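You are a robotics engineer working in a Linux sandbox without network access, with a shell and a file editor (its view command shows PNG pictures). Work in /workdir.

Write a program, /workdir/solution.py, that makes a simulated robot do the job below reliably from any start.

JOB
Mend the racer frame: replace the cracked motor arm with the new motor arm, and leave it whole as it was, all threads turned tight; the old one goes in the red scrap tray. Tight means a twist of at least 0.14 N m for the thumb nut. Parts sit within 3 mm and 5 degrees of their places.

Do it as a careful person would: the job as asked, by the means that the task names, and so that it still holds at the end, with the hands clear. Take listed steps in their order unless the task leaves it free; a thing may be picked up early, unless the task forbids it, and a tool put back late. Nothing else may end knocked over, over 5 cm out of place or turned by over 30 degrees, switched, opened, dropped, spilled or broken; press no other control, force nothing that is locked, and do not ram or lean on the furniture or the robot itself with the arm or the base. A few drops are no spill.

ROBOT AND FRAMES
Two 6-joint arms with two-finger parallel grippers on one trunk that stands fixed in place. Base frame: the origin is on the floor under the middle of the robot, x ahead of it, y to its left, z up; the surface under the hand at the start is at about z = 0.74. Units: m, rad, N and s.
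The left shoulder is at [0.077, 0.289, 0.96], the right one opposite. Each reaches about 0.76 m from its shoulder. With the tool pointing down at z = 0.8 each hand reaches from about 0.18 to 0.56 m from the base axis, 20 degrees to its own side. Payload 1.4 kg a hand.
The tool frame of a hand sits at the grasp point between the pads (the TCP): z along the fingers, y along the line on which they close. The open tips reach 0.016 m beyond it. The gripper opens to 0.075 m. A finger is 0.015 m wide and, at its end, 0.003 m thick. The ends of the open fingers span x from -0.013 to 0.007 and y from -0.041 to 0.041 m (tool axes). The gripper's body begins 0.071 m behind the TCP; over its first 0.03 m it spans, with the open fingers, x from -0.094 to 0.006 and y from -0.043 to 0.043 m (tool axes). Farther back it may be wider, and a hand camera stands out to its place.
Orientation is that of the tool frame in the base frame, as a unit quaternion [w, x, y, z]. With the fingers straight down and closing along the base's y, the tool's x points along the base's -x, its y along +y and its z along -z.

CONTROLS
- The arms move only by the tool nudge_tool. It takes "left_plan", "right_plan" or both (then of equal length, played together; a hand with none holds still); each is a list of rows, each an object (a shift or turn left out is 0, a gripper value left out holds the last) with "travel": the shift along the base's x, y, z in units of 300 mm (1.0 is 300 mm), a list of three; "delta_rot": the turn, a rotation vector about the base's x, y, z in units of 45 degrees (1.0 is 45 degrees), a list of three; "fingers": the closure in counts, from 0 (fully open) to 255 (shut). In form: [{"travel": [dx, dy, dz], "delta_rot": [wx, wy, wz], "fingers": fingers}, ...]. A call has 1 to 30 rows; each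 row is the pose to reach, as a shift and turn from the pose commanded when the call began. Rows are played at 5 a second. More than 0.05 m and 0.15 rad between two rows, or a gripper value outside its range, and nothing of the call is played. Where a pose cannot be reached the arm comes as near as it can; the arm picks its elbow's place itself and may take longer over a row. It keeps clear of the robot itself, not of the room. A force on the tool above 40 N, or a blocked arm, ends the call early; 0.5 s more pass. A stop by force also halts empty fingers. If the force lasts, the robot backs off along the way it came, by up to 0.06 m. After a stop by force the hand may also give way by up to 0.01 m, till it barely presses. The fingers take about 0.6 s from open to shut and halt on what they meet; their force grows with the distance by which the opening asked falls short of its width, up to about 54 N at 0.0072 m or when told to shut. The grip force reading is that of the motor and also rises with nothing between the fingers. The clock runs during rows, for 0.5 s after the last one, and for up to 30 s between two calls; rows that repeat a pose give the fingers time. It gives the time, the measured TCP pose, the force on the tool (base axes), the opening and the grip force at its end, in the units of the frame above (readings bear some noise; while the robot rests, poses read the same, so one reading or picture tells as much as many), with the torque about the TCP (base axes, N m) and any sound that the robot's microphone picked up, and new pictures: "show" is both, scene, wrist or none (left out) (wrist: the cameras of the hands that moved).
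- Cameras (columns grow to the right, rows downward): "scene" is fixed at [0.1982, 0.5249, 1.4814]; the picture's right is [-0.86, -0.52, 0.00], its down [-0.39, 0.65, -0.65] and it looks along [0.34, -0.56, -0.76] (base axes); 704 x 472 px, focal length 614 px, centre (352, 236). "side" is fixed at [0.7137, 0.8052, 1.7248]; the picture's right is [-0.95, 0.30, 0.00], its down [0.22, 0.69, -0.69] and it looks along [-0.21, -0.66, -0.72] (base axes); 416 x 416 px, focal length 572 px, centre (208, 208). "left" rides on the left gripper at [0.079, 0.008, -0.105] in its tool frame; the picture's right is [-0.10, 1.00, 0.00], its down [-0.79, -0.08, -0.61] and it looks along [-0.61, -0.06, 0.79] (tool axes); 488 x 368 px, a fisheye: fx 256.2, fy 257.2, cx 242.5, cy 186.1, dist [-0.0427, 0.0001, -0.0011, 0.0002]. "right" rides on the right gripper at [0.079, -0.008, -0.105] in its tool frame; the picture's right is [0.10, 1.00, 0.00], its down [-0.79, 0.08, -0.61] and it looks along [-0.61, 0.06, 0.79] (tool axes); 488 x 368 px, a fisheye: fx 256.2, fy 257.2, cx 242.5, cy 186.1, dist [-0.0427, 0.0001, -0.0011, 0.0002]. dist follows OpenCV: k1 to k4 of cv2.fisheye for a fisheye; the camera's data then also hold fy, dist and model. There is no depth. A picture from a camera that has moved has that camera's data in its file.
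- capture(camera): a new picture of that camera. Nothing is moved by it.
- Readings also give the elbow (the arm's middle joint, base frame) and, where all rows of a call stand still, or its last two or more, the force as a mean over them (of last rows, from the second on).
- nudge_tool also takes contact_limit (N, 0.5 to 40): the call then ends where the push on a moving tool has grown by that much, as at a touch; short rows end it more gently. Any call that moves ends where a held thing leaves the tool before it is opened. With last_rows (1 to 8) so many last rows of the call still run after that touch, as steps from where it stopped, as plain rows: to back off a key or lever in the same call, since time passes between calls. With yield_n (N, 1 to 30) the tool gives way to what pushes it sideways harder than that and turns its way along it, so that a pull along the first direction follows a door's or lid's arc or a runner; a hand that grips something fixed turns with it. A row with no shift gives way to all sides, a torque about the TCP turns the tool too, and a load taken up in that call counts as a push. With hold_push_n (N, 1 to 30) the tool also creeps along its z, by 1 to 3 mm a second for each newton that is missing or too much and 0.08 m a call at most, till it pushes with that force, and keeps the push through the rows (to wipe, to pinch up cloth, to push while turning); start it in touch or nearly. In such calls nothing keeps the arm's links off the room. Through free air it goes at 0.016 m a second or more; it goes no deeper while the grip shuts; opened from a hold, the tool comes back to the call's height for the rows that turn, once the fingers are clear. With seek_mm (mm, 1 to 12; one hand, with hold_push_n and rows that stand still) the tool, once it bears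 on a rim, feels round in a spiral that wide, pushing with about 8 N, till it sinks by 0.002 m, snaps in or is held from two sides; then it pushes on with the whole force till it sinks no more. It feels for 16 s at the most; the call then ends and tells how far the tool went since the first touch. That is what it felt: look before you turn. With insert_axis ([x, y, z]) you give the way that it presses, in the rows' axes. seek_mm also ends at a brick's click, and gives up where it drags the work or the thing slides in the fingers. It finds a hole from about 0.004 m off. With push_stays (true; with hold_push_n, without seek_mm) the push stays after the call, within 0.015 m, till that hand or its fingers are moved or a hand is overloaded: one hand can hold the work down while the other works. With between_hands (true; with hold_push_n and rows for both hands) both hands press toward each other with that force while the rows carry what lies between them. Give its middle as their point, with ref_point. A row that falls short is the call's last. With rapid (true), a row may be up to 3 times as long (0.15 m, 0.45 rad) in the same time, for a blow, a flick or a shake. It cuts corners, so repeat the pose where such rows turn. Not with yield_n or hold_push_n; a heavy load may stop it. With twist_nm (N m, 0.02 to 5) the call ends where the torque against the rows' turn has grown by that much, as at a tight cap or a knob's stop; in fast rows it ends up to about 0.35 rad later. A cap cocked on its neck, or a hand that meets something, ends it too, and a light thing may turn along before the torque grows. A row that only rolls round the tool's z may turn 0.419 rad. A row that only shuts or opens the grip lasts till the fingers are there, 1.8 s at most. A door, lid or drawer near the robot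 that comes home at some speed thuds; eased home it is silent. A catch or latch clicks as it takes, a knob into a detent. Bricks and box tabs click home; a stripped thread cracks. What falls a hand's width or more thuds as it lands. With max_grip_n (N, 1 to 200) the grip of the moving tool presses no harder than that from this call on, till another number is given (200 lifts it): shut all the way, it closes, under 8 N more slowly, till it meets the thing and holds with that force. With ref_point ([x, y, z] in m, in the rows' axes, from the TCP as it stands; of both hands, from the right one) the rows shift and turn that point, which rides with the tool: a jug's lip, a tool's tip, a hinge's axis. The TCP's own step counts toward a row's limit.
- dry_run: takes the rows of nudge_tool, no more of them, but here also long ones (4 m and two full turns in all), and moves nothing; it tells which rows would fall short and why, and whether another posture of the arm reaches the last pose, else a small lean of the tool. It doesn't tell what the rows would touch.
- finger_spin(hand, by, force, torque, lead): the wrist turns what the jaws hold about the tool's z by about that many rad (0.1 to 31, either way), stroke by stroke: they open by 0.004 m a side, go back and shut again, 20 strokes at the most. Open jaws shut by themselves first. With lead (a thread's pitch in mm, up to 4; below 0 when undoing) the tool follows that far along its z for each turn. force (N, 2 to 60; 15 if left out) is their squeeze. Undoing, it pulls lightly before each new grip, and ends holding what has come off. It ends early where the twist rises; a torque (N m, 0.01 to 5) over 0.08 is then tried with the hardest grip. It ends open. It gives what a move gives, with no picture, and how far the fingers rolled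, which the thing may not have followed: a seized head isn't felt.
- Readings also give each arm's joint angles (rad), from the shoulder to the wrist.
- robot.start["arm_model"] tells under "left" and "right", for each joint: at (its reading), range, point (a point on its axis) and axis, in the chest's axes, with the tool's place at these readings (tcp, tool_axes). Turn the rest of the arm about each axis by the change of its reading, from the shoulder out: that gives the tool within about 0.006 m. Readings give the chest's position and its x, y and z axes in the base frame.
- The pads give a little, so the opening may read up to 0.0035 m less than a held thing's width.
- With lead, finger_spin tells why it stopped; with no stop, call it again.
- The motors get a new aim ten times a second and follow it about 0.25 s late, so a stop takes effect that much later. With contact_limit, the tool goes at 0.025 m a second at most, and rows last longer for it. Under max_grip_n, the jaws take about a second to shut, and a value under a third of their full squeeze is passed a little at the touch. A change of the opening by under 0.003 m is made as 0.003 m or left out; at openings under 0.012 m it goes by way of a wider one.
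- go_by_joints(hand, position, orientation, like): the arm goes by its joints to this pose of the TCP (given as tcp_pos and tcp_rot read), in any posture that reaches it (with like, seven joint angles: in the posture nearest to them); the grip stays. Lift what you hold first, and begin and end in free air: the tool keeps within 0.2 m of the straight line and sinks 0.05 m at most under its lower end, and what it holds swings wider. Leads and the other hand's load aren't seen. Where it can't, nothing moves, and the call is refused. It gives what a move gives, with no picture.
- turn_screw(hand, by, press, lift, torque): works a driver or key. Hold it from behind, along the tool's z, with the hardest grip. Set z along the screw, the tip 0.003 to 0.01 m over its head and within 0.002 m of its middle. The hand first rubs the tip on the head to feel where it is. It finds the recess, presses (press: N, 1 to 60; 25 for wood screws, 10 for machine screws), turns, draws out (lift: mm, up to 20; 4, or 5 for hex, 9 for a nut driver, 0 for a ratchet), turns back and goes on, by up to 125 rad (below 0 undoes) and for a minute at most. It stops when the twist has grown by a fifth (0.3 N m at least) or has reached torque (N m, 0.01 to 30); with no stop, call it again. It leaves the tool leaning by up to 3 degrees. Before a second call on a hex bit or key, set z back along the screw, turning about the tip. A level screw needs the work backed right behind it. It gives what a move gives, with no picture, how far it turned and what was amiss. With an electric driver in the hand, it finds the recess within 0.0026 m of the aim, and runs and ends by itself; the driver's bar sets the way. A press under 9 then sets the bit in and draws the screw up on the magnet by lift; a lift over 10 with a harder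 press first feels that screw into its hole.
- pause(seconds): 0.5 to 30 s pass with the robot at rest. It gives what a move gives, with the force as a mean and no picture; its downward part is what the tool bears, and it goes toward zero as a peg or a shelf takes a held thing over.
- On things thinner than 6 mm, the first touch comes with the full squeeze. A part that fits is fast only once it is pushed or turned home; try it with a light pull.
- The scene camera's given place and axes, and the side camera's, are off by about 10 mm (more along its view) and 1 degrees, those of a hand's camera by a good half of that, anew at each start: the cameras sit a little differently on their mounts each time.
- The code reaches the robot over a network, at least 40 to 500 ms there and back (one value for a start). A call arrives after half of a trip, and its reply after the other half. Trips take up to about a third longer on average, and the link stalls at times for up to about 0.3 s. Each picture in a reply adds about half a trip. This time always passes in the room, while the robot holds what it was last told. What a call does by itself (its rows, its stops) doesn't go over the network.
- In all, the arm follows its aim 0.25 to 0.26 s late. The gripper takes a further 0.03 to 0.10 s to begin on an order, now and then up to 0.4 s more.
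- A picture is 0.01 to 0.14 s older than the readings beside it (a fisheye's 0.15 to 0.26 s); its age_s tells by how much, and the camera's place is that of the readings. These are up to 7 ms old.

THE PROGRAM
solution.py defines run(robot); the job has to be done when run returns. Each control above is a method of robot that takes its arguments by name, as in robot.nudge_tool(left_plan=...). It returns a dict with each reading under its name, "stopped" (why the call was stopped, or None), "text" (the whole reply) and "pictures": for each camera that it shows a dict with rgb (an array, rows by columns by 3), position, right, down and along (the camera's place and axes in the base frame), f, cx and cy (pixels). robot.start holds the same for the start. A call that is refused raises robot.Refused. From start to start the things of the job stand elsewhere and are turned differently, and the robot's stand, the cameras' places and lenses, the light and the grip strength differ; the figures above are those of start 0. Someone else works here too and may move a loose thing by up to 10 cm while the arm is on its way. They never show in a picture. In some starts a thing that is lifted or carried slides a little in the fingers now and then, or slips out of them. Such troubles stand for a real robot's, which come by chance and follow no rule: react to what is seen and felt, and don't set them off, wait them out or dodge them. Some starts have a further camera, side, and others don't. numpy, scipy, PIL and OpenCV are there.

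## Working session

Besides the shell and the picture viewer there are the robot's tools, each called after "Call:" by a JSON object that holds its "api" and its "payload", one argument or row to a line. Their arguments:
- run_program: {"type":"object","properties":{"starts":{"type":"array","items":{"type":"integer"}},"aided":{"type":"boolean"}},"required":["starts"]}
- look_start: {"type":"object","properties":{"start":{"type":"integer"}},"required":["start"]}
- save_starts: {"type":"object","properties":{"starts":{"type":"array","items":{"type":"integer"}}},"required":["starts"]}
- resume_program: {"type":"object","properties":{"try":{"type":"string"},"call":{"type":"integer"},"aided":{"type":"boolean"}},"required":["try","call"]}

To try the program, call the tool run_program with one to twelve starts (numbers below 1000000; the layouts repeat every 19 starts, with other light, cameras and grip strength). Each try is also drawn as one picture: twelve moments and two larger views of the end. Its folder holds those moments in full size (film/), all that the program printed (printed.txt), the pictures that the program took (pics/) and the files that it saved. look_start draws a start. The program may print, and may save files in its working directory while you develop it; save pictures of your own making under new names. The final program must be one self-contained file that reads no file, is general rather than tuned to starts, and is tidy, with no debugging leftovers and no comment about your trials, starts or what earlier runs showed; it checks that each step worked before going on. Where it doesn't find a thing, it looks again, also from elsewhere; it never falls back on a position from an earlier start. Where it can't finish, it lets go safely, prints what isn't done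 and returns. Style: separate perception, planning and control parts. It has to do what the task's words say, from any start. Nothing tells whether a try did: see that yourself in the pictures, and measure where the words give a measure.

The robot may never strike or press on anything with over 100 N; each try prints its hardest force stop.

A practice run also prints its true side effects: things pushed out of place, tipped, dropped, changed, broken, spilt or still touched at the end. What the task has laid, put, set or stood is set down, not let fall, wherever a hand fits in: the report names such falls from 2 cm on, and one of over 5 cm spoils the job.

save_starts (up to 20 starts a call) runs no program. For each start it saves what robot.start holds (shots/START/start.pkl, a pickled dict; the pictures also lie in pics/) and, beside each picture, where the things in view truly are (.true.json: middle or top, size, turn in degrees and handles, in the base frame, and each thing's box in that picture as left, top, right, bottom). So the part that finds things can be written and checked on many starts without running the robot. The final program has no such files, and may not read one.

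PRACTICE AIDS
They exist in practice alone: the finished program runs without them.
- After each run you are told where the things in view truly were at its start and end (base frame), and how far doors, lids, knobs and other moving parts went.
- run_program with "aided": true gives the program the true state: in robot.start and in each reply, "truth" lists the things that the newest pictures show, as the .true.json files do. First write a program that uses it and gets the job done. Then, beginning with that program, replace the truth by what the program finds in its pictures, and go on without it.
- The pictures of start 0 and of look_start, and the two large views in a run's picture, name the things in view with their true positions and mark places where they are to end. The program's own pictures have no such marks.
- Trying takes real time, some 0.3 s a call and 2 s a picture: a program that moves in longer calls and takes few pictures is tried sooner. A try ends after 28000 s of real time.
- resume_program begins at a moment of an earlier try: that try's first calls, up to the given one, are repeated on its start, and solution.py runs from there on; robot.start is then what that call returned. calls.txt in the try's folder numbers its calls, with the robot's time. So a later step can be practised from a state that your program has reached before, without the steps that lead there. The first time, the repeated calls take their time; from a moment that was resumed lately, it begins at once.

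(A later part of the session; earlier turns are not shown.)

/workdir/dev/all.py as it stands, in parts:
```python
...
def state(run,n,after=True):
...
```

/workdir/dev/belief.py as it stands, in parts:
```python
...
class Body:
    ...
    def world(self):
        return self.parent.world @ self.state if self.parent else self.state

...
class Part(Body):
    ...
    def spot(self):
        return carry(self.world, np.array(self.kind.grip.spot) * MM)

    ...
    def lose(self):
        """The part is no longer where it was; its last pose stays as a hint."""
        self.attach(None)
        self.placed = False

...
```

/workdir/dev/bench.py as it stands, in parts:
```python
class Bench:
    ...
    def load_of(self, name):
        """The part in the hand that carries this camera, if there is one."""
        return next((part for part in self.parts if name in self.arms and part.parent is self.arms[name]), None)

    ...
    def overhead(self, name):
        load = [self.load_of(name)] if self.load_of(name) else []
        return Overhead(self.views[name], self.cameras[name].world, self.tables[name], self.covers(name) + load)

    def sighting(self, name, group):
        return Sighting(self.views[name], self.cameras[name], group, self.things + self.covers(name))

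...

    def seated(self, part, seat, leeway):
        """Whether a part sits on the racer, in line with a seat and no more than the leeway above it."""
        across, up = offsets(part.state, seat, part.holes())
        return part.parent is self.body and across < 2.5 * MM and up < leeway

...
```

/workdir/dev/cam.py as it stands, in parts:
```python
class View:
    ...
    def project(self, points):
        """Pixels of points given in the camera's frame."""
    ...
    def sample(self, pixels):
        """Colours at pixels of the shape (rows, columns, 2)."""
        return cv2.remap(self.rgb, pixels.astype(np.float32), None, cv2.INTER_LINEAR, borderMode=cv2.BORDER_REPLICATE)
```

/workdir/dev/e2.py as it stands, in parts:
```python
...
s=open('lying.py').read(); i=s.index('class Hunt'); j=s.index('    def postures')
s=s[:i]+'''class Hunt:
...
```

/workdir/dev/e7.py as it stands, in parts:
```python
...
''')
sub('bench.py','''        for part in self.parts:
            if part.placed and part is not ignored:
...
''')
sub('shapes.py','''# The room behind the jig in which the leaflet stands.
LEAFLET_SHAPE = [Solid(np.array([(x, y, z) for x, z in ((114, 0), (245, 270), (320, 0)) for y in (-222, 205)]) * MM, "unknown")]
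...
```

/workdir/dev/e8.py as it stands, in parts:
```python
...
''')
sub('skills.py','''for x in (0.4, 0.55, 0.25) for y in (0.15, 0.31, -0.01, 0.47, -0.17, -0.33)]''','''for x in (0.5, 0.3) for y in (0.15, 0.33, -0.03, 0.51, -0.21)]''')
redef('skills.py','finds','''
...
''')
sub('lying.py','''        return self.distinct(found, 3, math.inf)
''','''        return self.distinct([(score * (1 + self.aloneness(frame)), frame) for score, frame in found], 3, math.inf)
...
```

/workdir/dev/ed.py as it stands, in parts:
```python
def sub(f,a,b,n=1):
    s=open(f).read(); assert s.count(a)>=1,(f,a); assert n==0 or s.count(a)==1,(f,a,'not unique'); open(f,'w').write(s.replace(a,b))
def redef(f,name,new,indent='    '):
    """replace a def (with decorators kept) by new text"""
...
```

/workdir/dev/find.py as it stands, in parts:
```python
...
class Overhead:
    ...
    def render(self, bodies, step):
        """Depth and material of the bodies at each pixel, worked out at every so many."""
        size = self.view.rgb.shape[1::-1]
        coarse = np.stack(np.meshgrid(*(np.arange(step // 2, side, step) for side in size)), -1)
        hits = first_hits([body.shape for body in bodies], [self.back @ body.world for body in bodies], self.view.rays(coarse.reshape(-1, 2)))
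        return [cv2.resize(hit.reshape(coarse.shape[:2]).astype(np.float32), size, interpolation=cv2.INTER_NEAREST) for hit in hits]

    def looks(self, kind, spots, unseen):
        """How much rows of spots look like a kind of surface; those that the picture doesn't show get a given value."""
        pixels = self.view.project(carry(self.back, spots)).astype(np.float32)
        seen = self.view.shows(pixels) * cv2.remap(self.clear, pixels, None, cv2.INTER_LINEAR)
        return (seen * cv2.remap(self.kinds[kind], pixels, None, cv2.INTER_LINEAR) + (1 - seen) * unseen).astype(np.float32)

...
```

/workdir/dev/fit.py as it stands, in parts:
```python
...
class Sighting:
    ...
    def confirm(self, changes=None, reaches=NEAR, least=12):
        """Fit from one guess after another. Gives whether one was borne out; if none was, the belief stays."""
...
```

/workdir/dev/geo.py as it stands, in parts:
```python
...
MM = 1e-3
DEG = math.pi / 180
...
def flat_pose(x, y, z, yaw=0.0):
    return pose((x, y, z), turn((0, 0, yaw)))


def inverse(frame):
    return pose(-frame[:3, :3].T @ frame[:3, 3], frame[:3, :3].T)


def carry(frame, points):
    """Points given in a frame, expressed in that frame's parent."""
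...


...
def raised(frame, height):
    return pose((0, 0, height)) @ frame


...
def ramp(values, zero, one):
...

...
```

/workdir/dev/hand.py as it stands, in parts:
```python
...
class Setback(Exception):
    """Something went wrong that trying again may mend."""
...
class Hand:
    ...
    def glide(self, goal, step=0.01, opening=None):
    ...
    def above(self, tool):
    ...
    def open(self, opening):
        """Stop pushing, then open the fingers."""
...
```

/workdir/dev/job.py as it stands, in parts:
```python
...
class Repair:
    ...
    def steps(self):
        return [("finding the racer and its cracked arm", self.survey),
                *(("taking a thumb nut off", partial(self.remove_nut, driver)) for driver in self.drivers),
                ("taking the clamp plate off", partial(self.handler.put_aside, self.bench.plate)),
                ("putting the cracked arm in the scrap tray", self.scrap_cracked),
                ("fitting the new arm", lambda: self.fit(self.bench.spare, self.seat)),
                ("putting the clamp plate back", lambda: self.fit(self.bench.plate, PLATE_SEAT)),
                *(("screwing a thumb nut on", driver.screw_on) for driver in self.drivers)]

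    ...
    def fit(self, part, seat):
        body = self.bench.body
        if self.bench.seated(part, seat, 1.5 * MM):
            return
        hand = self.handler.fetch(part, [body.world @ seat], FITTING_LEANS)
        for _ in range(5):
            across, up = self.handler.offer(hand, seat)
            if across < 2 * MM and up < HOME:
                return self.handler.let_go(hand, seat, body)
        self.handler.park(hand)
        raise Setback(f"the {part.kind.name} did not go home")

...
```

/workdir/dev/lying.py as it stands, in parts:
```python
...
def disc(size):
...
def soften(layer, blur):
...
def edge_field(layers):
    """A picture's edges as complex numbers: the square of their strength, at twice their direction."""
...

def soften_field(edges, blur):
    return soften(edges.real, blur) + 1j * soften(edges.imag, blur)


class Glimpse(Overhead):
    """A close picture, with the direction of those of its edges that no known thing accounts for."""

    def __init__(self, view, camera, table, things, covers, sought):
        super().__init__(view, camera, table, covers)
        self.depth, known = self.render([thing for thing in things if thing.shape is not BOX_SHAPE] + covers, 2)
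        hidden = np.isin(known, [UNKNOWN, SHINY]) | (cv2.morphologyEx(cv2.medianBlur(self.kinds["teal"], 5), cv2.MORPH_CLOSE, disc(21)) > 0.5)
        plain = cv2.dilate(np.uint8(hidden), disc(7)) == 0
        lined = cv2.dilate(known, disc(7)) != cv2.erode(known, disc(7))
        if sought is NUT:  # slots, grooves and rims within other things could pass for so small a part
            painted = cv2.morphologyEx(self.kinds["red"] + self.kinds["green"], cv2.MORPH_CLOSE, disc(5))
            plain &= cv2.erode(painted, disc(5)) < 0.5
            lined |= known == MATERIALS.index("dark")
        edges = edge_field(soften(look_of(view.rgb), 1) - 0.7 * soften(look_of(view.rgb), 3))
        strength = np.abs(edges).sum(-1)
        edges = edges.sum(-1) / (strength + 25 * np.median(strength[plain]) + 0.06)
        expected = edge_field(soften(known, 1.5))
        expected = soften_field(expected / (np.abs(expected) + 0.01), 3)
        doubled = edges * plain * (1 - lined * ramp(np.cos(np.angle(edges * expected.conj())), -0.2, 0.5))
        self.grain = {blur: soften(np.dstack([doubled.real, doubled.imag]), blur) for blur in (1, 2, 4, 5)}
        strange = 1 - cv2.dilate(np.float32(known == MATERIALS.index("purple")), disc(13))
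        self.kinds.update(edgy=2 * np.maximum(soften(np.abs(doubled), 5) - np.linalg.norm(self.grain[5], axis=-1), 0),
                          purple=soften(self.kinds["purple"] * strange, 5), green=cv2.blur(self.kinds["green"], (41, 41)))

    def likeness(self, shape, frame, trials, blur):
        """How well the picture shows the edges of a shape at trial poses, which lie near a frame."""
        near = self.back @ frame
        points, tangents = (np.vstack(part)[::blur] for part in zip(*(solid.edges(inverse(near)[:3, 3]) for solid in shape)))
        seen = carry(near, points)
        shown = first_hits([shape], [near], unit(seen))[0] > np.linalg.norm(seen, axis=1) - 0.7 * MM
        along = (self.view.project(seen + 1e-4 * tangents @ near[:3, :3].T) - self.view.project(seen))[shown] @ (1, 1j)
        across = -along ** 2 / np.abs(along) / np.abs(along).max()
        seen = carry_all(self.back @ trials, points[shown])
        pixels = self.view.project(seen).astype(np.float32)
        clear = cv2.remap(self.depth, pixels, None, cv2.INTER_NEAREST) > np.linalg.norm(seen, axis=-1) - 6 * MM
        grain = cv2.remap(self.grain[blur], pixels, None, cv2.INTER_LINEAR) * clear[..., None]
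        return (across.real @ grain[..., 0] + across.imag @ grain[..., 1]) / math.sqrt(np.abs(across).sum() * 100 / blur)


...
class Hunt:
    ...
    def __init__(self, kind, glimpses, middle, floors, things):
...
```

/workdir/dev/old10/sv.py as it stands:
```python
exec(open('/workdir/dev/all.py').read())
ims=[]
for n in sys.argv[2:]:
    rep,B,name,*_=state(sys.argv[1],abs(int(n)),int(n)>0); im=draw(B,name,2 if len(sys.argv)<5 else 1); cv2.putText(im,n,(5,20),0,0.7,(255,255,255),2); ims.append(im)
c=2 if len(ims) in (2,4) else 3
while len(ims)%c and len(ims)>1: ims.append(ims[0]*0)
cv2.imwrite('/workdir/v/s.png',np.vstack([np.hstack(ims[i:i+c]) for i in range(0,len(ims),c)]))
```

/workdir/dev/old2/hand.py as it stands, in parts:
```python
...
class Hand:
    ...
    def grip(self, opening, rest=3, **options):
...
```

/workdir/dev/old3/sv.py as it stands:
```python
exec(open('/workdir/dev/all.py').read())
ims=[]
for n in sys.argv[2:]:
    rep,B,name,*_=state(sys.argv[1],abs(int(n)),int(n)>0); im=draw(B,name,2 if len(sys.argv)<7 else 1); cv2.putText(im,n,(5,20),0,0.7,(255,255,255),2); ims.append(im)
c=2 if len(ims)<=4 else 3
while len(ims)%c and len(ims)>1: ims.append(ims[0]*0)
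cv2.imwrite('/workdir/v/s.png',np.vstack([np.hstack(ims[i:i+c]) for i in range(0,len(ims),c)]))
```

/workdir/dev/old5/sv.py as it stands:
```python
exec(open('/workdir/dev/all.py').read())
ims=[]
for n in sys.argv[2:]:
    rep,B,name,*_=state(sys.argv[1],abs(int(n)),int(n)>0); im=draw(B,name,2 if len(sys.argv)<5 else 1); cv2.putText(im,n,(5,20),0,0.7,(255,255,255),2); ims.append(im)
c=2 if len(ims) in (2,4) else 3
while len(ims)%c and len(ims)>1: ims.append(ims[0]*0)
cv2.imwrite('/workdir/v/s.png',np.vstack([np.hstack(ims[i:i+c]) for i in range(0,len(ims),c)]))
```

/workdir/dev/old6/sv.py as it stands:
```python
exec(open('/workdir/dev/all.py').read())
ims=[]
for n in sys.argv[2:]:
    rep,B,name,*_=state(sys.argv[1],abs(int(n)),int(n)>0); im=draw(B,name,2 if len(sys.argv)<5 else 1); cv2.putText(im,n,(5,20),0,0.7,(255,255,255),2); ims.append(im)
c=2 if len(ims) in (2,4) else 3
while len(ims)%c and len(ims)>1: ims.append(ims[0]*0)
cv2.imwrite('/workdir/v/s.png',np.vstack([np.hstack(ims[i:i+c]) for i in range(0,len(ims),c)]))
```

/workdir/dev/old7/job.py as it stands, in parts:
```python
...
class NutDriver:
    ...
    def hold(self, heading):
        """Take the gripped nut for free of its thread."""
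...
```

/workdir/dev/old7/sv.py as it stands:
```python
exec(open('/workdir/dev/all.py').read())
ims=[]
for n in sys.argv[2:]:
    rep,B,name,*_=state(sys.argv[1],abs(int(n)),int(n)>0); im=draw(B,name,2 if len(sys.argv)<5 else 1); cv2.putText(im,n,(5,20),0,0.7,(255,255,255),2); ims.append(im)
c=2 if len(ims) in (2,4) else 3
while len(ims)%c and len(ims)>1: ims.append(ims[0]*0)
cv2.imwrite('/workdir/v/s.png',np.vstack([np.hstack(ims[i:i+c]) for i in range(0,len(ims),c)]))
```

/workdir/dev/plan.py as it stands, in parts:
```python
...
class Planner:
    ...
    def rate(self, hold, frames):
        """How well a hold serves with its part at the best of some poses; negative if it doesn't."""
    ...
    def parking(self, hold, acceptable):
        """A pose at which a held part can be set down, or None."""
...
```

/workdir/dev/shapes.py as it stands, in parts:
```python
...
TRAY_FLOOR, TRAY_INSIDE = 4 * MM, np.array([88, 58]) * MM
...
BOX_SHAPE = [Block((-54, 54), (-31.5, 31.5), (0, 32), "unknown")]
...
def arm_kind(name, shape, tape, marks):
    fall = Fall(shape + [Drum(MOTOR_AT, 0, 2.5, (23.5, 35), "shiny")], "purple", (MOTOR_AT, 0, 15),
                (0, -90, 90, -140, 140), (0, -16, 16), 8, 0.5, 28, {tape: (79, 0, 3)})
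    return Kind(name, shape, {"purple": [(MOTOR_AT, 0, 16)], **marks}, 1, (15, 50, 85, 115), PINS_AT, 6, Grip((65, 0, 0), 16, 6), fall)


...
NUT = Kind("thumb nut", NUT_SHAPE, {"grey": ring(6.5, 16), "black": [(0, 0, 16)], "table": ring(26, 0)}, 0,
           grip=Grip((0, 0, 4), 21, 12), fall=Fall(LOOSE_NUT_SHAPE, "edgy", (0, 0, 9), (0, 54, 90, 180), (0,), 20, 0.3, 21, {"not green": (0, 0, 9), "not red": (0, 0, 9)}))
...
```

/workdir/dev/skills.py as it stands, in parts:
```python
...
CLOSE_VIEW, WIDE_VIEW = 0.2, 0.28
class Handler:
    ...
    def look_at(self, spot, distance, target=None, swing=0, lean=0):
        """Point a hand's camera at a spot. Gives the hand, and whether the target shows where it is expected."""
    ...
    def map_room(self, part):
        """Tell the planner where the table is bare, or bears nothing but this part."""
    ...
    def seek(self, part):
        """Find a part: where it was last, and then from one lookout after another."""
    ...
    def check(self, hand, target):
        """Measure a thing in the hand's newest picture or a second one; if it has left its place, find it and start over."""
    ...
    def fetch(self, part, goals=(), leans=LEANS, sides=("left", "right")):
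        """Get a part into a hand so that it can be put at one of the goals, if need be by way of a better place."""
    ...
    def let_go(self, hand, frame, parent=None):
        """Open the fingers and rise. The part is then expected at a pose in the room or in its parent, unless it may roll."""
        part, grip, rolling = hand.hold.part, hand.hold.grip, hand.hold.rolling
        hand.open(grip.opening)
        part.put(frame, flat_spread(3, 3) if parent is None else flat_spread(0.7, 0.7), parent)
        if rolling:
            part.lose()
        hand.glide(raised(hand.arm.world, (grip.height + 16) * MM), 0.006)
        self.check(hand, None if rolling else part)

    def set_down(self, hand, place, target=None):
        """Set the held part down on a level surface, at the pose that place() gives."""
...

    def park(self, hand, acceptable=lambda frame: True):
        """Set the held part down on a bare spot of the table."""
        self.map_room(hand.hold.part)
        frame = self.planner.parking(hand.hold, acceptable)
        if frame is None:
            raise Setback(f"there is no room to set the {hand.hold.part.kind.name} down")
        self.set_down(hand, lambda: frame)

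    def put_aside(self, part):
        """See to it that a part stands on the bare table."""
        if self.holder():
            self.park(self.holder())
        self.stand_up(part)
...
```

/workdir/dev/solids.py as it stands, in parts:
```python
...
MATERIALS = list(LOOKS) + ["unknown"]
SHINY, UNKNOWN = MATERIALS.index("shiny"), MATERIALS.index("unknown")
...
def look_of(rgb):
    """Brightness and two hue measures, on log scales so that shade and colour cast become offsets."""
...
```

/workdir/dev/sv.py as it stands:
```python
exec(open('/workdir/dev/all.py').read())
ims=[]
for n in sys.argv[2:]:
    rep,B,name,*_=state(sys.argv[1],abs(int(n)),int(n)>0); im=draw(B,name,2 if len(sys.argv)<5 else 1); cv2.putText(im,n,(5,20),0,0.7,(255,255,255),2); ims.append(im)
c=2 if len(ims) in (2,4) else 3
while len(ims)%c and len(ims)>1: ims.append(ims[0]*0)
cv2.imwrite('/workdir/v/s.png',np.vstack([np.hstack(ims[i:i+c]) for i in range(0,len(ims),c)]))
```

View /workdir/v/s.png

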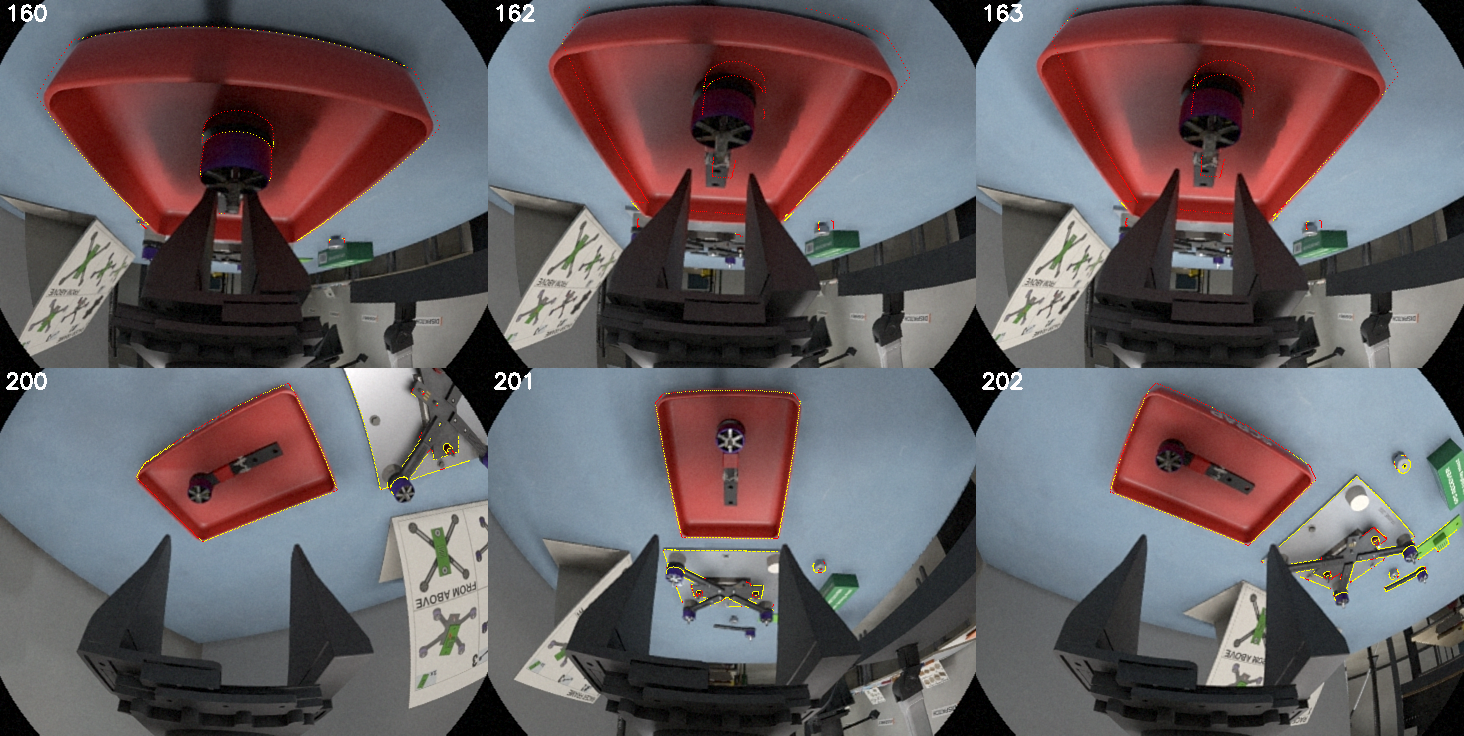

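```bash
cd /workdir/dev; export OMP_NUM_THREADS=1 OPENBLAS_NUM_THREADS=1; cat > t81.py <<'E'
exec(open('/workdir/dev/all.py').read())
spots=np.stack(np.meshgrid(np.linspace(-75,75,51),np.linspace(-45,45,31),8),-1)[:,:,0]*MM
for d in sorted(glob.glob('/workdir/runs/02[456]_*')):
    run=os.path.basename(d); out={0:[],1:[]}
    for f in sorted(glob.glob(d+'/snaps/*.pkl'))[::2]:
        n=int(f[-8:-4])
        try: rep,B,name,t,_,truth=state(run,n)
        except Exception as e: print(run,n,e); break
        if not B.tray.placed or B.load_of(name): continue
        cam=B.cameras[name].world; rel=cam[:3,3]-B.tray.world[:3,3]
        if not(0.2<np.linalg.norm(rel)<0.36 and rel[2]>0.8*np.linalg.norm(rel)): continue
        ok=B.sighting(name,[B.tray]).confirm()
        O=B.overhead(name); P=carry(B.tray.world,spots)
        a,b=O.looks('not red',P,0).mean(),O.looks('not red',P,1).mean()
        if b-a>0.05: continue
        T=[t for t in truth if t['name']=='cracked motor arm']
        inside=bool(T and (np.abs(carry(inverse(B.tray.world),T[0]['centre'])[:2])<(0.09,0.06)).all())
        out[int(inside)].append('%d:%.2f%s'%(n,a,'' if ok else '!'))
    if out[0] or out[1]: print(run,'empty',' '.join(out[0][:8]),'| full',' '.join(out[1][:10]),flush=True)
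E
time timeout 560 python3 t81.py
```

```text
024_start139 empty 148:0.00 158:0.00 202:0.00 206:0.00 | full 
024_start141 empty 207:0.02 209:0.00 262:0.00 264:0.00 | full 
025_start144 empty 137:0.00 163:0.00 226:0.00 228:0.00 230:0.00 296:0.00 298:0.00 304:0.00 | full 
025_start145 empty 116:0.00 130:0.02 134:0.00 217:0.00 233:0.00 | full 
025_start147 empty 158:0.00 160:0.00 179:0.00 194:0.00 236:0.00 238:0.00 357:0.15 383:0.15 | full 
025_start148 empty  | full 263:0.14 271:0.14 273:0.14 301:0.16 345:0.14 353:0.14 355:0.14 381:0.14 421:0.14 431:0.14
025_start150 empty  | full 166:0.12 168:0.11 170:0.12 172:0.12
025_start153 empty 134:0.00 176:0.19 182:0.00 202:0.00 210:0.00 214:0.02 240:0.00 | full 
025_start155 empty  | full 140:0.14 142:0.13 148:0.12 154:0.13 158:0.10 162:0.12
026_start156 empty  | full 165:0.13 167:0.12 171:0.14 173:0.12 201:0.13 205:0.13! 235:0.13 237:0.12 241:0.13 243:0.12
026_start159 empty 180:0.03! 182:0.00 214:0.00! 216:0.00 250:0.03 252:0.00 284:0.00! 286:0.00 | full 
026_start161 empty 100:0.00 102:0.00 152:0.01 200:0.01 248:0.01 302:0.01 | full 
026_start164 empty  | full 406:0.22
026_start166 empty 157:0.00 174:0.00 213:0.00 215:0.00 228:0.00 | full 
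026_start167 empty  | full 339:0.14 433:0.14
real	1m27.473s
user	1m21.638s
sys	0m5.296s
```

```bash
cd /workdir/dev; export OMP_NUM_THREADS=1 OPENBLAS_NUM_THREADS=1; ls /workdir/runs/025_start150 | grep -v step; grep -h -B1 -A14 "INJECT" /workdir/runs/025_start150/dbg.txt | cut -c1-200 | head -50; python3 sv.py 025_start147 357 383 && cp /workdir/v/s.png /workdir/v/s1.png; python3 sv.py 025_start153 176 182; python3 -c "
import cv2,numpy as np
a,b=cv2.imread('/workdir/v/s1.png'),cv2.imread('/workdir/v/s.png'); cv2.imwrite('/workdir/v/s.png',cv2.resize(np.vstack([a,b]),None,fx=.6,fy=.6))"
```

```text
calls.txt
dbg.txt
film
film.png
pics
printed.txt
raw.pkl
snaps
solution.py
start.pkl
[159] -- set_down
[159] INJECT DROP
[163] DROPPED [('cracked motor arm', [0.519, -0.124, 0.761], -88.0, 0)]
[163] -- wait
[164] DROPPED [('cracked motor arm', [0.519, -0.124, 0.761], -88.0, 0)]
[164] SETBACK the cracked motor arm slipped out of the fingers
[164] ==== STEP 4 putting the cracked arm in the scrap tray
[164] -- seek
[164] -- rest
[166] ok  tip [ 496.1 -103.1  150.6  -41. ] w74.9 F[-0.3  0.2 -0.4] racer 545/588 ()
[166] -- rest
[167] ok  tip [ 520.9 -175.8  152.8   80.1] w74.9 F[1.  1.  0.8] racer 372/402 ()
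[167] -- rest
[168] ok  tip [ 487.2 -144.7  147.3   20.1] w74.9 F[ 2.1  0.3 -0.2] racer 894/993 ()
[168]   hunt [ 526. -132.] 0.28 1.01 [ 526 -171   20] t2; 0.25 [ 527 -196   69] t37; 0.22 [ 522 -185   57] t33;
[168] -- rest
--
[200] -- offer
[200] INJECT DROP
[204] DROPPED [('motor arm', [0.579, 0.051, 0.78], -44.0, 0), ('motor arm', [0.579, 0.149, 0.78], 44.0, 0), ('motor arm', [0.48, 0.148, 0.78], 136.0, 0), ('motor arm', [0.454, 0.08, 0.763], -167.0, 92
[204] -- wait
[205] DROPPED [('motor arm', [0.579, 0.051, 0.78], -44.0, 0), ('motor arm', [0.579, 0.149, 0.78], 44.0, 0), ('motor arm', [0.48, 0.148, 0.78], 136.0, 0), ('motor arm', [0.454, 0.08, 0.763], -167.0, 92
[205] SETBACK the motor arm slipped out of the fingers
[205] ==== STEP 5 fitting the new arm
[205] -- seek
[205] -- rest
[207] ok  tip [486.6  96.4 146.3 -89.7] w74.9 F[ 1.1 -0.7  0. ] racer 1050/1129 ()
[207] -- rest
[208] ok  tip [450.5  36.  149.5  30.4] w74.9 F[-1.   0.9 -0.6] racer 1084/1195 ()
[208] -- rest
[209] ok  tip [451.6  78.4 148.  -29.8] w74.9 F[-0.2 -1.5 -0.1] racer 1163/1263 ()
[209]   hunt [488.  56.] 0.28 0.52 [420  68  14] t94; 0.39 [423  50  13] t105;
[209] -- rest
```

View /workdir/v/s.png

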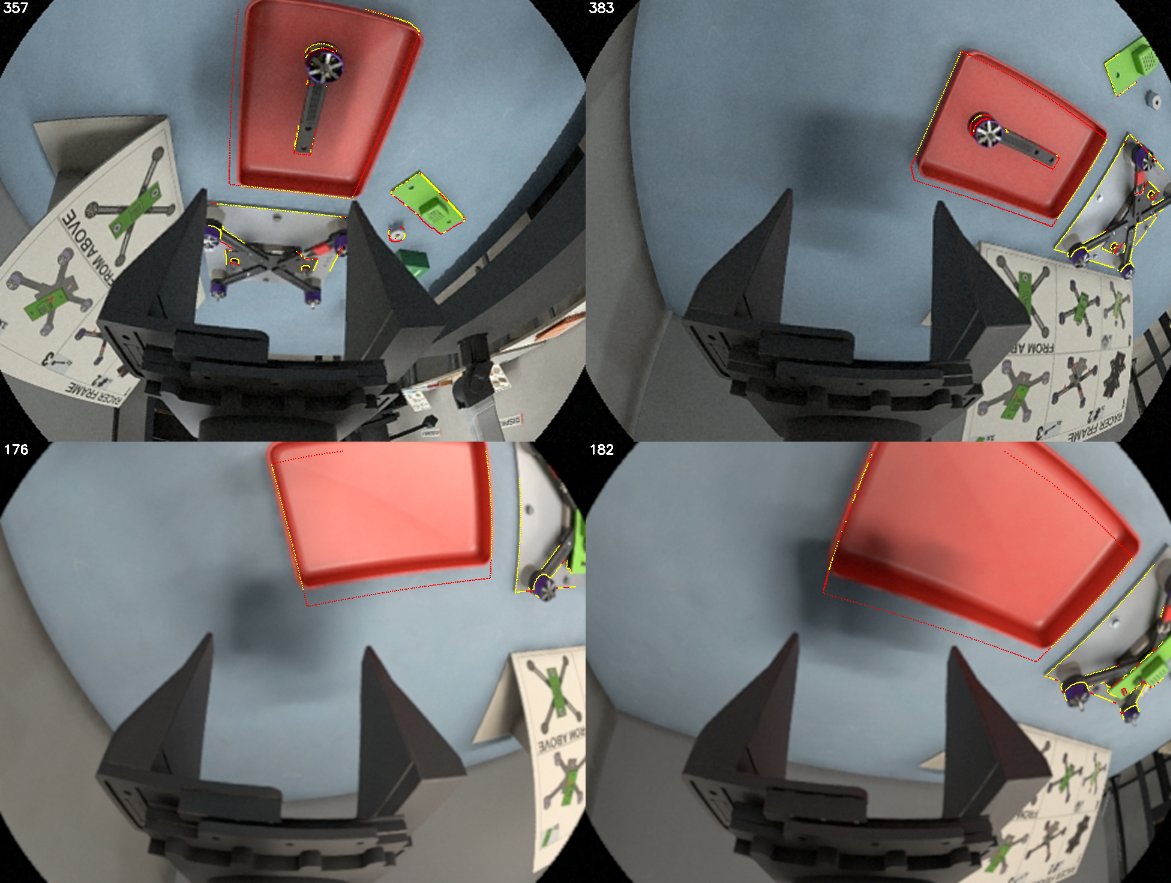

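```bash
cd /workdir/dev; export OMP_NUM_THREADS=1 OPENBLAS_NUM_THREADS=1; mkdir -p old12; cp *.py old12/; python3 - <<'E'
s=open('t81.py').read()
s=s.replace("        if b-a>0.05: continue\n","""        if b-a>0.05: continue
        V=B.views[name]; red=V.sample(V.project(carry(inverse(B.cameras[name].world),P)))[...,0].copy()
        a=(red<0.6*cv2.morphologyEx(red,cv2.MORPH_CLOSE,disc(15))).mean()
""")
open('t81.py','w').write(s)
E
time timeout 560 python3 t81.py; cat ed.py
```

```text
024_start139 empty 148:0.00 158:0.01 202:0.03 206:0.00 | full 
024_start141 empty 207:0.00 209:0.00 262:0.00 264:0.00 | full 
025_start144 empty 137:0.00 163:0.00 226:0.00 228:0.00 230:0.00 296:0.00 298:0.00 304:0.00 | full 
025_start145 empty 116:0.01 130:0.00 134:0.00 217:0.01 233:0.00 | full 
025_start147 empty 158:0.00 160:0.00 179:0.00 194:0.00 236:0.00 238:0.00 357:0.17 383:0.16 | full 
025_start148 empty  | full 263:0.16 271:0.16 273:0.15 301:0.11 345:0.16 353:0.16 355:0.15 381:0.17 421:0.17 431:0.17
025_start150 empty  | full 166:0.15 168:0.14 170:0.12 172:0.15
025_start153 empty 134:0.00 176:0.00 182:0.01 202:0.00 210:0.00 214:0.00 240:0.01 | full 
025_start155 empty  | full 140:0.11 142:0.16 148:0.14 154:0.11 158:0.13 162:0.12
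026_start156 empty  | full 165:0.18 167:0.17 171:0.16 173:0.13 201:0.12 205:0.16! 235:0.17 237:0.17 241:0.16 243:0.14
026_start159 empty 180:0.04! 182:0.02 214:0.02! 216:0.02 250:0.04 252:0.02 284:0.02! 286:0.02 | full 
026_start161 empty 100:0.00 102:0.00 152:0.00 200:0.00 248:0.00 302:0.00 | full 
026_start164 empty  | full 406:0.09
026_start166 empty 157:0.00 174:0.01 213:0.00 215:0.00 228:0.00 | full 
026_start167 empty  | full 339:0.16 433:0.16
def sub(f,a,b,n=1):
    s=open(f).read(); assert s.count(a)>=1,(f,a); assert n==0 or s.count(a)==1,(f,a,'not unique'); open(f,'w').write(s.replace(a,b))
def redef(f,name,new,indent='    '):
    """replace a def (with decorators kept) by new text"""
    import re
    L=open(f).read().split('\n'); i=[k for k,l in enumerate(L) if l.startswith(indent+'def '+name+'(')]; assert len(i)==1,(f,name,i); i=i[0]; j=i+1
    while j<len(L) and (not L[j].strip() or L[j].startswith(indent+' ')): j+=1
    while not L[j-1].strip(): j-=1
    L[i:j]=new.strip('\n').split('\n') if new.strip() else []
    if not new.strip() and not L[i].strip(): del L[i]
    open(f,'w').write('\n'.join(L))
real	1m18.740s
user	1m15.569s
sys	0m3.463s
```

```bash
cd /workdir/dev; export OMP_NUM_THREADS=1 OPENBLAS_NUM_THREADS=1; python3 - <<'E'
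from ed import *
sub('bench.py','''    def seated(self''','''    def tray_occupied(self, name):
        """Whether a picture shows something dark, about as large as a motor arm, on the tray's floor."""
        view, frame = self.views[name], inverse(self.cameras[name].world) @ self.tray.world
        floor = np.stack(np.meshgrid(np.arange(-75, 76, 3), np.arange(-45, 46, 3), 8), -1)[:, :, 0] * MM
        red = view.sample(view.project(carry(frame, floor)))[..., 0].copy()
        return (red < 0.6 * cv2.morphologyEx(red, cv2.MORPH_CLOSE, disc(15))).mean() > 0.07

    def seated(self''')
sub('skills.py','''        hand.glide(raised(hand.arm.world, (grip.height + 16) * MM), 0.006)
        self.check(hand, None if rolling else part)
''','''        hand.glide(raised(hand.arm.world, (grip.height + 16) * MM), 0.006)
''')
redef('skills.py','park','''
    def park(self, hand, acceptable=lambda frame: True):
        """Set the held part down on a bare spot of the table."""
        part = hand.hold.part
        self.map_room(part)
        frame = self.planner.parking(hand.hold, acceptable)
        if frame is None:
            raise Setback(f"there is no room to set the {part.kind.name} down")
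        self.set_down(hand, lambda: frame)
        if part.placed:
            self.check(hand, part)
''')
redef('job.py','scrap_cracked','''
    def scrapped(self):
        """Look into the scrap tray from above. Gives whether the cracked arm lies in it."""
        hand, seen = self.handler.look_at(self.bench.tray.spot(), WIDE_VIEW, self.bench.tray)
        if not seen:
            self.handler.check(hand, self.bench.tray)
        return self.bench.tray_occupied(hand.side)

    def scrap_cracked(self):
        handler, tray = self.handler, self.bench.tray
        if not tray.placed:
            handler.seek(tray)
        if not self.cracked.parent and self.scrapped():
            return
        places = [flat_pose(0, 0, TRAY_FLOOR, yaw * DEG) @ flat_pose(-70 * MM, 0, 0) for yaw in (0, 180, 15, -15, 195, 165)]
        hand = handler.fetch(self.cracked, [tray.world @ place for place in places], sides=("right", "left"))
        rates = [min(0.1, handler.planner.rate(hand.hold, [tray.world @ place])) for place in places]
        if max(rates) < 0:
            handler.park(hand)
            raise Setback("the scrap tray is out of this hand's reach")
        handler.set_down(hand, lambda: tray.world @ places[np.argmax(rates)], tray)
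        if not self.scrapped():
            self.cracked.lose()
            raise Setback("the cracked motor arm does not lie in the scrap tray")
''')
sub('job.py','''                return self.handler.let_go(hand, seat, body)
''','''                self.handler.let_go(hand, seat, body)
                return self.handler.check(hand, part)
''')
E
cat t77.py t75.py t80.py; grep -n "hunt\|DROP\|SETBACK\|slip\|left the" /workdir/runs/026_start159/dbg.txt | cut -c1-200 | head -20
```

```text
import sys; A=sys.argv[1:]; sys.argv=['x','a']
exec(open('/workdir/dev/t75.py').read().split('if __name__')[0])
J=jobs()
for a in A:
    s,n=a.split(':'); j=[j for j in J if j[0].endswith(s) and j[1]==int(n)][0]; r=work(j); print(a,j[4],[(a,c,t,float(e)) for a,c,t,e in r['res']],r['true'],'%.0fs'%r['dt'],flush=True)
# offline benchmark of logged hunts: t75.py tag [filter]
exec(open('/workdir/dev/all.py').read())
import re, multiprocessing as mp
CENTRES={'motor arm':(69.5,0,17.5),'cracked motor arm':(69.5,0,17.5),'clamp plate':(0,0,10),'thumb nut':(0,0,8)}
def jobs():
    out=[]
    for d in sorted(glob.glob('/workdir/runs/02[4-9]_start*')+glob.glob('/workdir/runs/03?_start*')):
        if not os.path.exists(d+'/dbg.txt'): continue
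        k=0
        for l in open(d+'/dbg.txt'):
            if 'DROPPED' in l or 'slipped' in l and 'SETBACK' in l: k=0 if 'DROPPED' in l else k
            m=re.match(r'\[(\d+)\]   hunt \[\s*(\S+)\s+(\S+?)\s*\] (\S+) (.*)',l)
            if m:
                k+=1
                if k<=22: out.append((os.path.basename(d),int(m[1]),float(m[2]),float(m[3]),float(m[4])))
    return out
_lf={}
def load(job):
    run,n,x,y,dist=job; G=[]; TT=[]
    for k in (n-2,n-1,n):
        while not os.path.exists(f'/workdir/runs/{run}/snaps/%04d.pkl'%k): k-=1
        rep,B,name,t,_,truth=state(run,k,True)
        if run not in _lf: B.leaflet.placed=False; B.find_leaflet(); _lf[run]=B.leaflet.world.copy()
        B.leaflet.put(_lf[run],spread(0,0)); lost=[p for p in B.parts if not p.placed and p is not B.box]; G.append(B.glimpse(name,(lost+[B.plate])[0])); TT+=truth or []
    lost=[p for p in B.parts if not p.placed and p is not B.box]
    return B,G,lost[0] if lost else None,TT
def work(job):
    cv2.setNumThreads(0)
    run,n,x,y,dist=job; spot=np.array([x,y,750])*MM; reach=0.11 if dist>0.25 else 0.025
    B,G,part,TT=load(job)
    if part is None or (len(sys.argv)>2 and sys.argv[2] not in part.kind.name+' '+run): return
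    t0=time.process_time(); r=B.hunt(part,G,spot,reach); dt=time.process_time()-t0
    cen=lambda k,f: carry(f,np.array(CENTRES[k.name])*MM)
    T=[t for t in TT if t['name']==part.kind.name and not any(np.linalg.norm(cen(p.kind,p.world)-t['centre'])<0.025 for p in B.parts if p is not part and p.placed and p.kind is part.kind and (p.parent or np.linalg.norm(cen(p.kind,p.world)-t['centre'])<0.025))]
    T=T[-1] if T else None
    res=[]
    for a,f in r:
        e=np.inf if T is None else np.linalg.norm(cen(part.kind,f)-T['centre'])/MM
        res.append((round(float(a),2),(carry(f,np.array(part.kind.fall.core)*MM)/MM-(0,0,740)).round().astype(int).tolist(),round(tilt_of(f)/DEG),round(e,1)))
    inside=T is not None and np.abs(np.array(T['centre'][:2])-spot[:2]).max()<reach+(0.045 if 'arm' in part.kind.name else 0)
    return dict(job=job,kind=part.kind.name,res=res,inside=bool(inside),true=T and ((np.array(T['centre'])*1000-(0,0,740)).round().astype(int).tolist(),T.get('tilt',0)),dt=dt)
if __name__=='__main__':
    with mp.Pool(2) as p: R=[r for r in p.imap(work,jobs(),chunksize=4) if r]
    pickle.dump(R,open(f'/workdir/v/bench_{sys.argv[1]}.pkl','wb'))
import sys; A=sys.argv[1:]; sys.argv=['x','a']
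exec(open('/workdir/dev/t75.py').read().split('if __name__')[0])
J=jobs(); rows=[]
for a in A:
    s,n=a.split(':'); j=[j for j in J if j[0].endswith(s)][int(n)]
    B,G,part,TT=load(j); spot=np.array([j[2],j[3],750])*MM
    h=Hunt(part.kind,G,spot,[t for t in (B.table,B.jig,B.tray) if t.placed],B.things)
    r=B.hunt(part,G,spot,0.11 if j[4]>0.25 else 0.025); f=r[0][1]; c=carry(f,h.core)
    print(j,part.kind.name,'found %.2f'%r[0][0],c/MM-(0,0,740),tilt_of(f)/DEG,'odd %.2f'%h.oddness(f[None])[0],'col %.2f'%h.true_colours(f),['%.2f'%g.likeness(h.fall.shape,f,f[None],1)[0] for g in G],h.heights(c[None])[1]/MM)
    ims=[]
    for g in G:
        p=g.view.project(carry(g.back,c)[None])[0].round().astype(int); S=2; x0,y0=np.clip(p[0]-108,0,488-216),np.clip(p[1]-90,0,368-180)
        def crop(im): return cv2.resize(im[y0:y0+180,x0:x0+216],None,fx=S,fy=S,interpolation=cv2.INTER_CUBIC)
        im=crop(g.view.rgb[:,:,::-1].astype(np.uint8)).copy(); e=crop(np.dstack([np.clip(np.linalg.norm(g.grain[1],axis=-1)*300,0,255).astype(np.uint8)]*3)).copy()
        near=g.back@f; pts=np.vstack([s.edges(inverse(near)[:3,3])[0] for s in part.kind.fall.shape]); seen=carry(near,pts)
        ok=first_hits([part.kind.fall.shape],[near],unit(seen))[0]>np.linalg.norm(seen,axis=1)-0.7*MM
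        for q in g.view.project(seen[ok]):
            for I in (im,e): cv2.circle(I,tuple(((q-(x0,y0)+.5)*S).astype(int).tolist()),0,(0,255,255),-1)
        ims.append(np.vstack([im,e]))
    rows.append(np.hstack(ims))
cv2.imwrite('/workdir/v/s.png',np.vstack(rows))
277:   [175] STOPPED stopped in row 13 (right hand): the held thing left the tool; the commanded pose is now the measured one
278:   [175] > stopped in row 13 (right hand): the held thing left the tool; the commanded pose is now the measured one
279:[175] SETBACK the cracked motor arm slipped out of the fingers
288:[179]   hunt [ 512. -120.] 0.28 
295:[182]   hunt [ 500. -210.] 0.28 
302:[185]   hunt [500. -30.] 0.28 
309:[188]   hunt [ 300. -210.] 0.28 
316:[191]   hunt [300. -30.] 0.28 
323:[195]   hunt [500. 150.] 0.28 0.00 [476 115  40] t2; 0.00 [479  67  38] t25; 0.00 [475 105  48] t13;
330:[198]   hunt [300. 150.] 0.28 
337:[201]   hunt [500. 330.] 0.28 
344:[204]   hunt [300. 330.] 0.28 
351:[207]   hunt [500. 510.] 0.28 
358:[210]   hunt [300. 510.] 0.28 
359:[210] SETBACK the cracked motor arm is nowhere to be seen
368:[214]   hunt [ 507. -124.] 0.28 
375:[217]   hunt [ 500. -210.] 0.28 
382:[220]   hunt [500. -30.] 0.28 
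389:[223]   hunt [ 300. -210.] 0.28 
396:[226]   hunt [300. -30.] 0.28 
```

```bash
cd /workdir/dev; export OMP_NUM_THREADS=1 OPENBLAS_NUM_THREADS=1; python3 - <<'E'
from ed import *
s=open('lying.py').read()
a=s.index('    def __init__(self, view, camera, table, things, covers, sought):'); b=s.index('    def likeness(')
s=s[:a]+'''    def __init__(self, view, camera, table, things, covers, sought):
        super().__init__(view, camera, table, covers)
        self.depth, known = self.render([thing for thing in things if thing.shape is not BOX_SHAPE] + covers, 2)
        edges = self.unexplained_edges(known, sought is NUT)
        self.grain = {blur: soften(np.dstack([edges.real, edges.imag]), blur) for blur in (1, 2, 4, 5)}
        crossed = soften(np.abs(edges), 5) - np.linalg.norm(self.grain[5], axis=-1)
        other_motors = cv2.dilate(np.float32(known == MATERIALS.index("purple")), disc(13))
        # Among red walls a motor mirrors them, and only its grey top tells it.
        on_red = cv2.erode(np.float32(known == MATERIALS.index("red")), disc(7)) * self.kinds["grey"]
        self.kinds.update(edgy=2 * np.maximum(crossed, 0), green=cv2.blur(self.kinds["green"], (41, 41)),
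                          purple=soften(np.maximum(self.kinds["purple"] * (1 - other_motors), on_red), 5))

    def unexplained_edges(self, known, wary):
        """The picture's edge field without the outlines of known things; if wary, also without their slots and grooves."""
        box = cv2.morphologyEx(cv2.medianBlur(self.kinds["teal"], 5), cv2.MORPH_CLOSE, disc(21)) > 0.5
        plain = cv2.dilate(np.uint8(box | np.isin(known, [UNKNOWN, SHINY])), disc(7)) == 0
        lined = cv2.dilate(known, disc(7)) != cv2.erode(known, disc(7))
        if wary:
            painted = cv2.morphologyEx(self.kinds["red"] + self.kinds["green"], cv2.MORPH_CLOSE, disc(5))
            plain &= cv2.erode(painted, disc(5)) < 0.5
            lined |= known == MATERIALS.index("dark")
        looks = look_of(self.view.rgb)
        edges = edge_field(soften(looks, 1) - 0.7 * soften(looks, 3))
        strength = np.abs(edges).sum(-1)
        edges = edges.sum(-1) / (strength + 25 * np.median(strength[plain]) + 0.06)
        outlines = edge_field(soften(known, 1.5))
        outlines /= np.abs(outlines) + 0.01
        outlines = soften(outlines.real, 3) + 1j * soften(outlines.imag, 3)
        parallel = ramp(np.cos(np.angle(edges * outlines.conj())), -0.2, 0.5)
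        return edges * plain * (1 - lined * parallel)

'''+s[b:]
a=s.index('def soften_field'); b=s.index('class Glimpse')
s=s[:a]+s[b:]
open('lying.py','w').write(s)
sub('shapes.py','(0, -90, 90, -140, 140)','(0, -90, 90, -140, 140, 180)')
E
python3 t77.py 159:179 159:182 159:214 156:167 156:202 & python3 t80.py 159:0 156:0; wait
```

```text
159:179 0.28 [(0.68, [501, -126, 44], 15, 27.5), (0.68, [502, -133, 25], 163, 12.9)] ([497, -83, 10], 165) 13s
159:182 0.28 [(0.73, [501, -134, 25], 163, 12.6), (0.64, [498, -127, 45], 22, 28.2)] ([497, -83, 10], 165) 13s
('026_start159', 179, 512.0, -120.0, 0.28) cracked motor arm found 0.68 [ 501.  -125.6   44.4] 14.762722420579362 odd 0.00 col 1.00 ['0.72', '0.63', '0.70'] [40.9]
('026_start156', 167, 520.0, -107.0, 0.28) cracked motor arm found 0.92 [ 519.3 -152.2   20.9] 0.7012692809710926 odd 0.00 col 1.00 ['0.94', '0.91', '0.91'] [17.4]
159:214 0.28 [(0.72, [499, -134, 25], 163, 12.5), (0.67, [496, -127, 45], 21, 27.3)] ([497, -83, 10], 165) 13s
156:167 0.28 [(0.92, [519, -152, 21], 1, 7.9)] ([521, -102, 21], 0) 14s
156:202 0.28 [(0.93, [517, -154, 21], 2, 9.9)] ([521, -102, 21], 0) 15s
```

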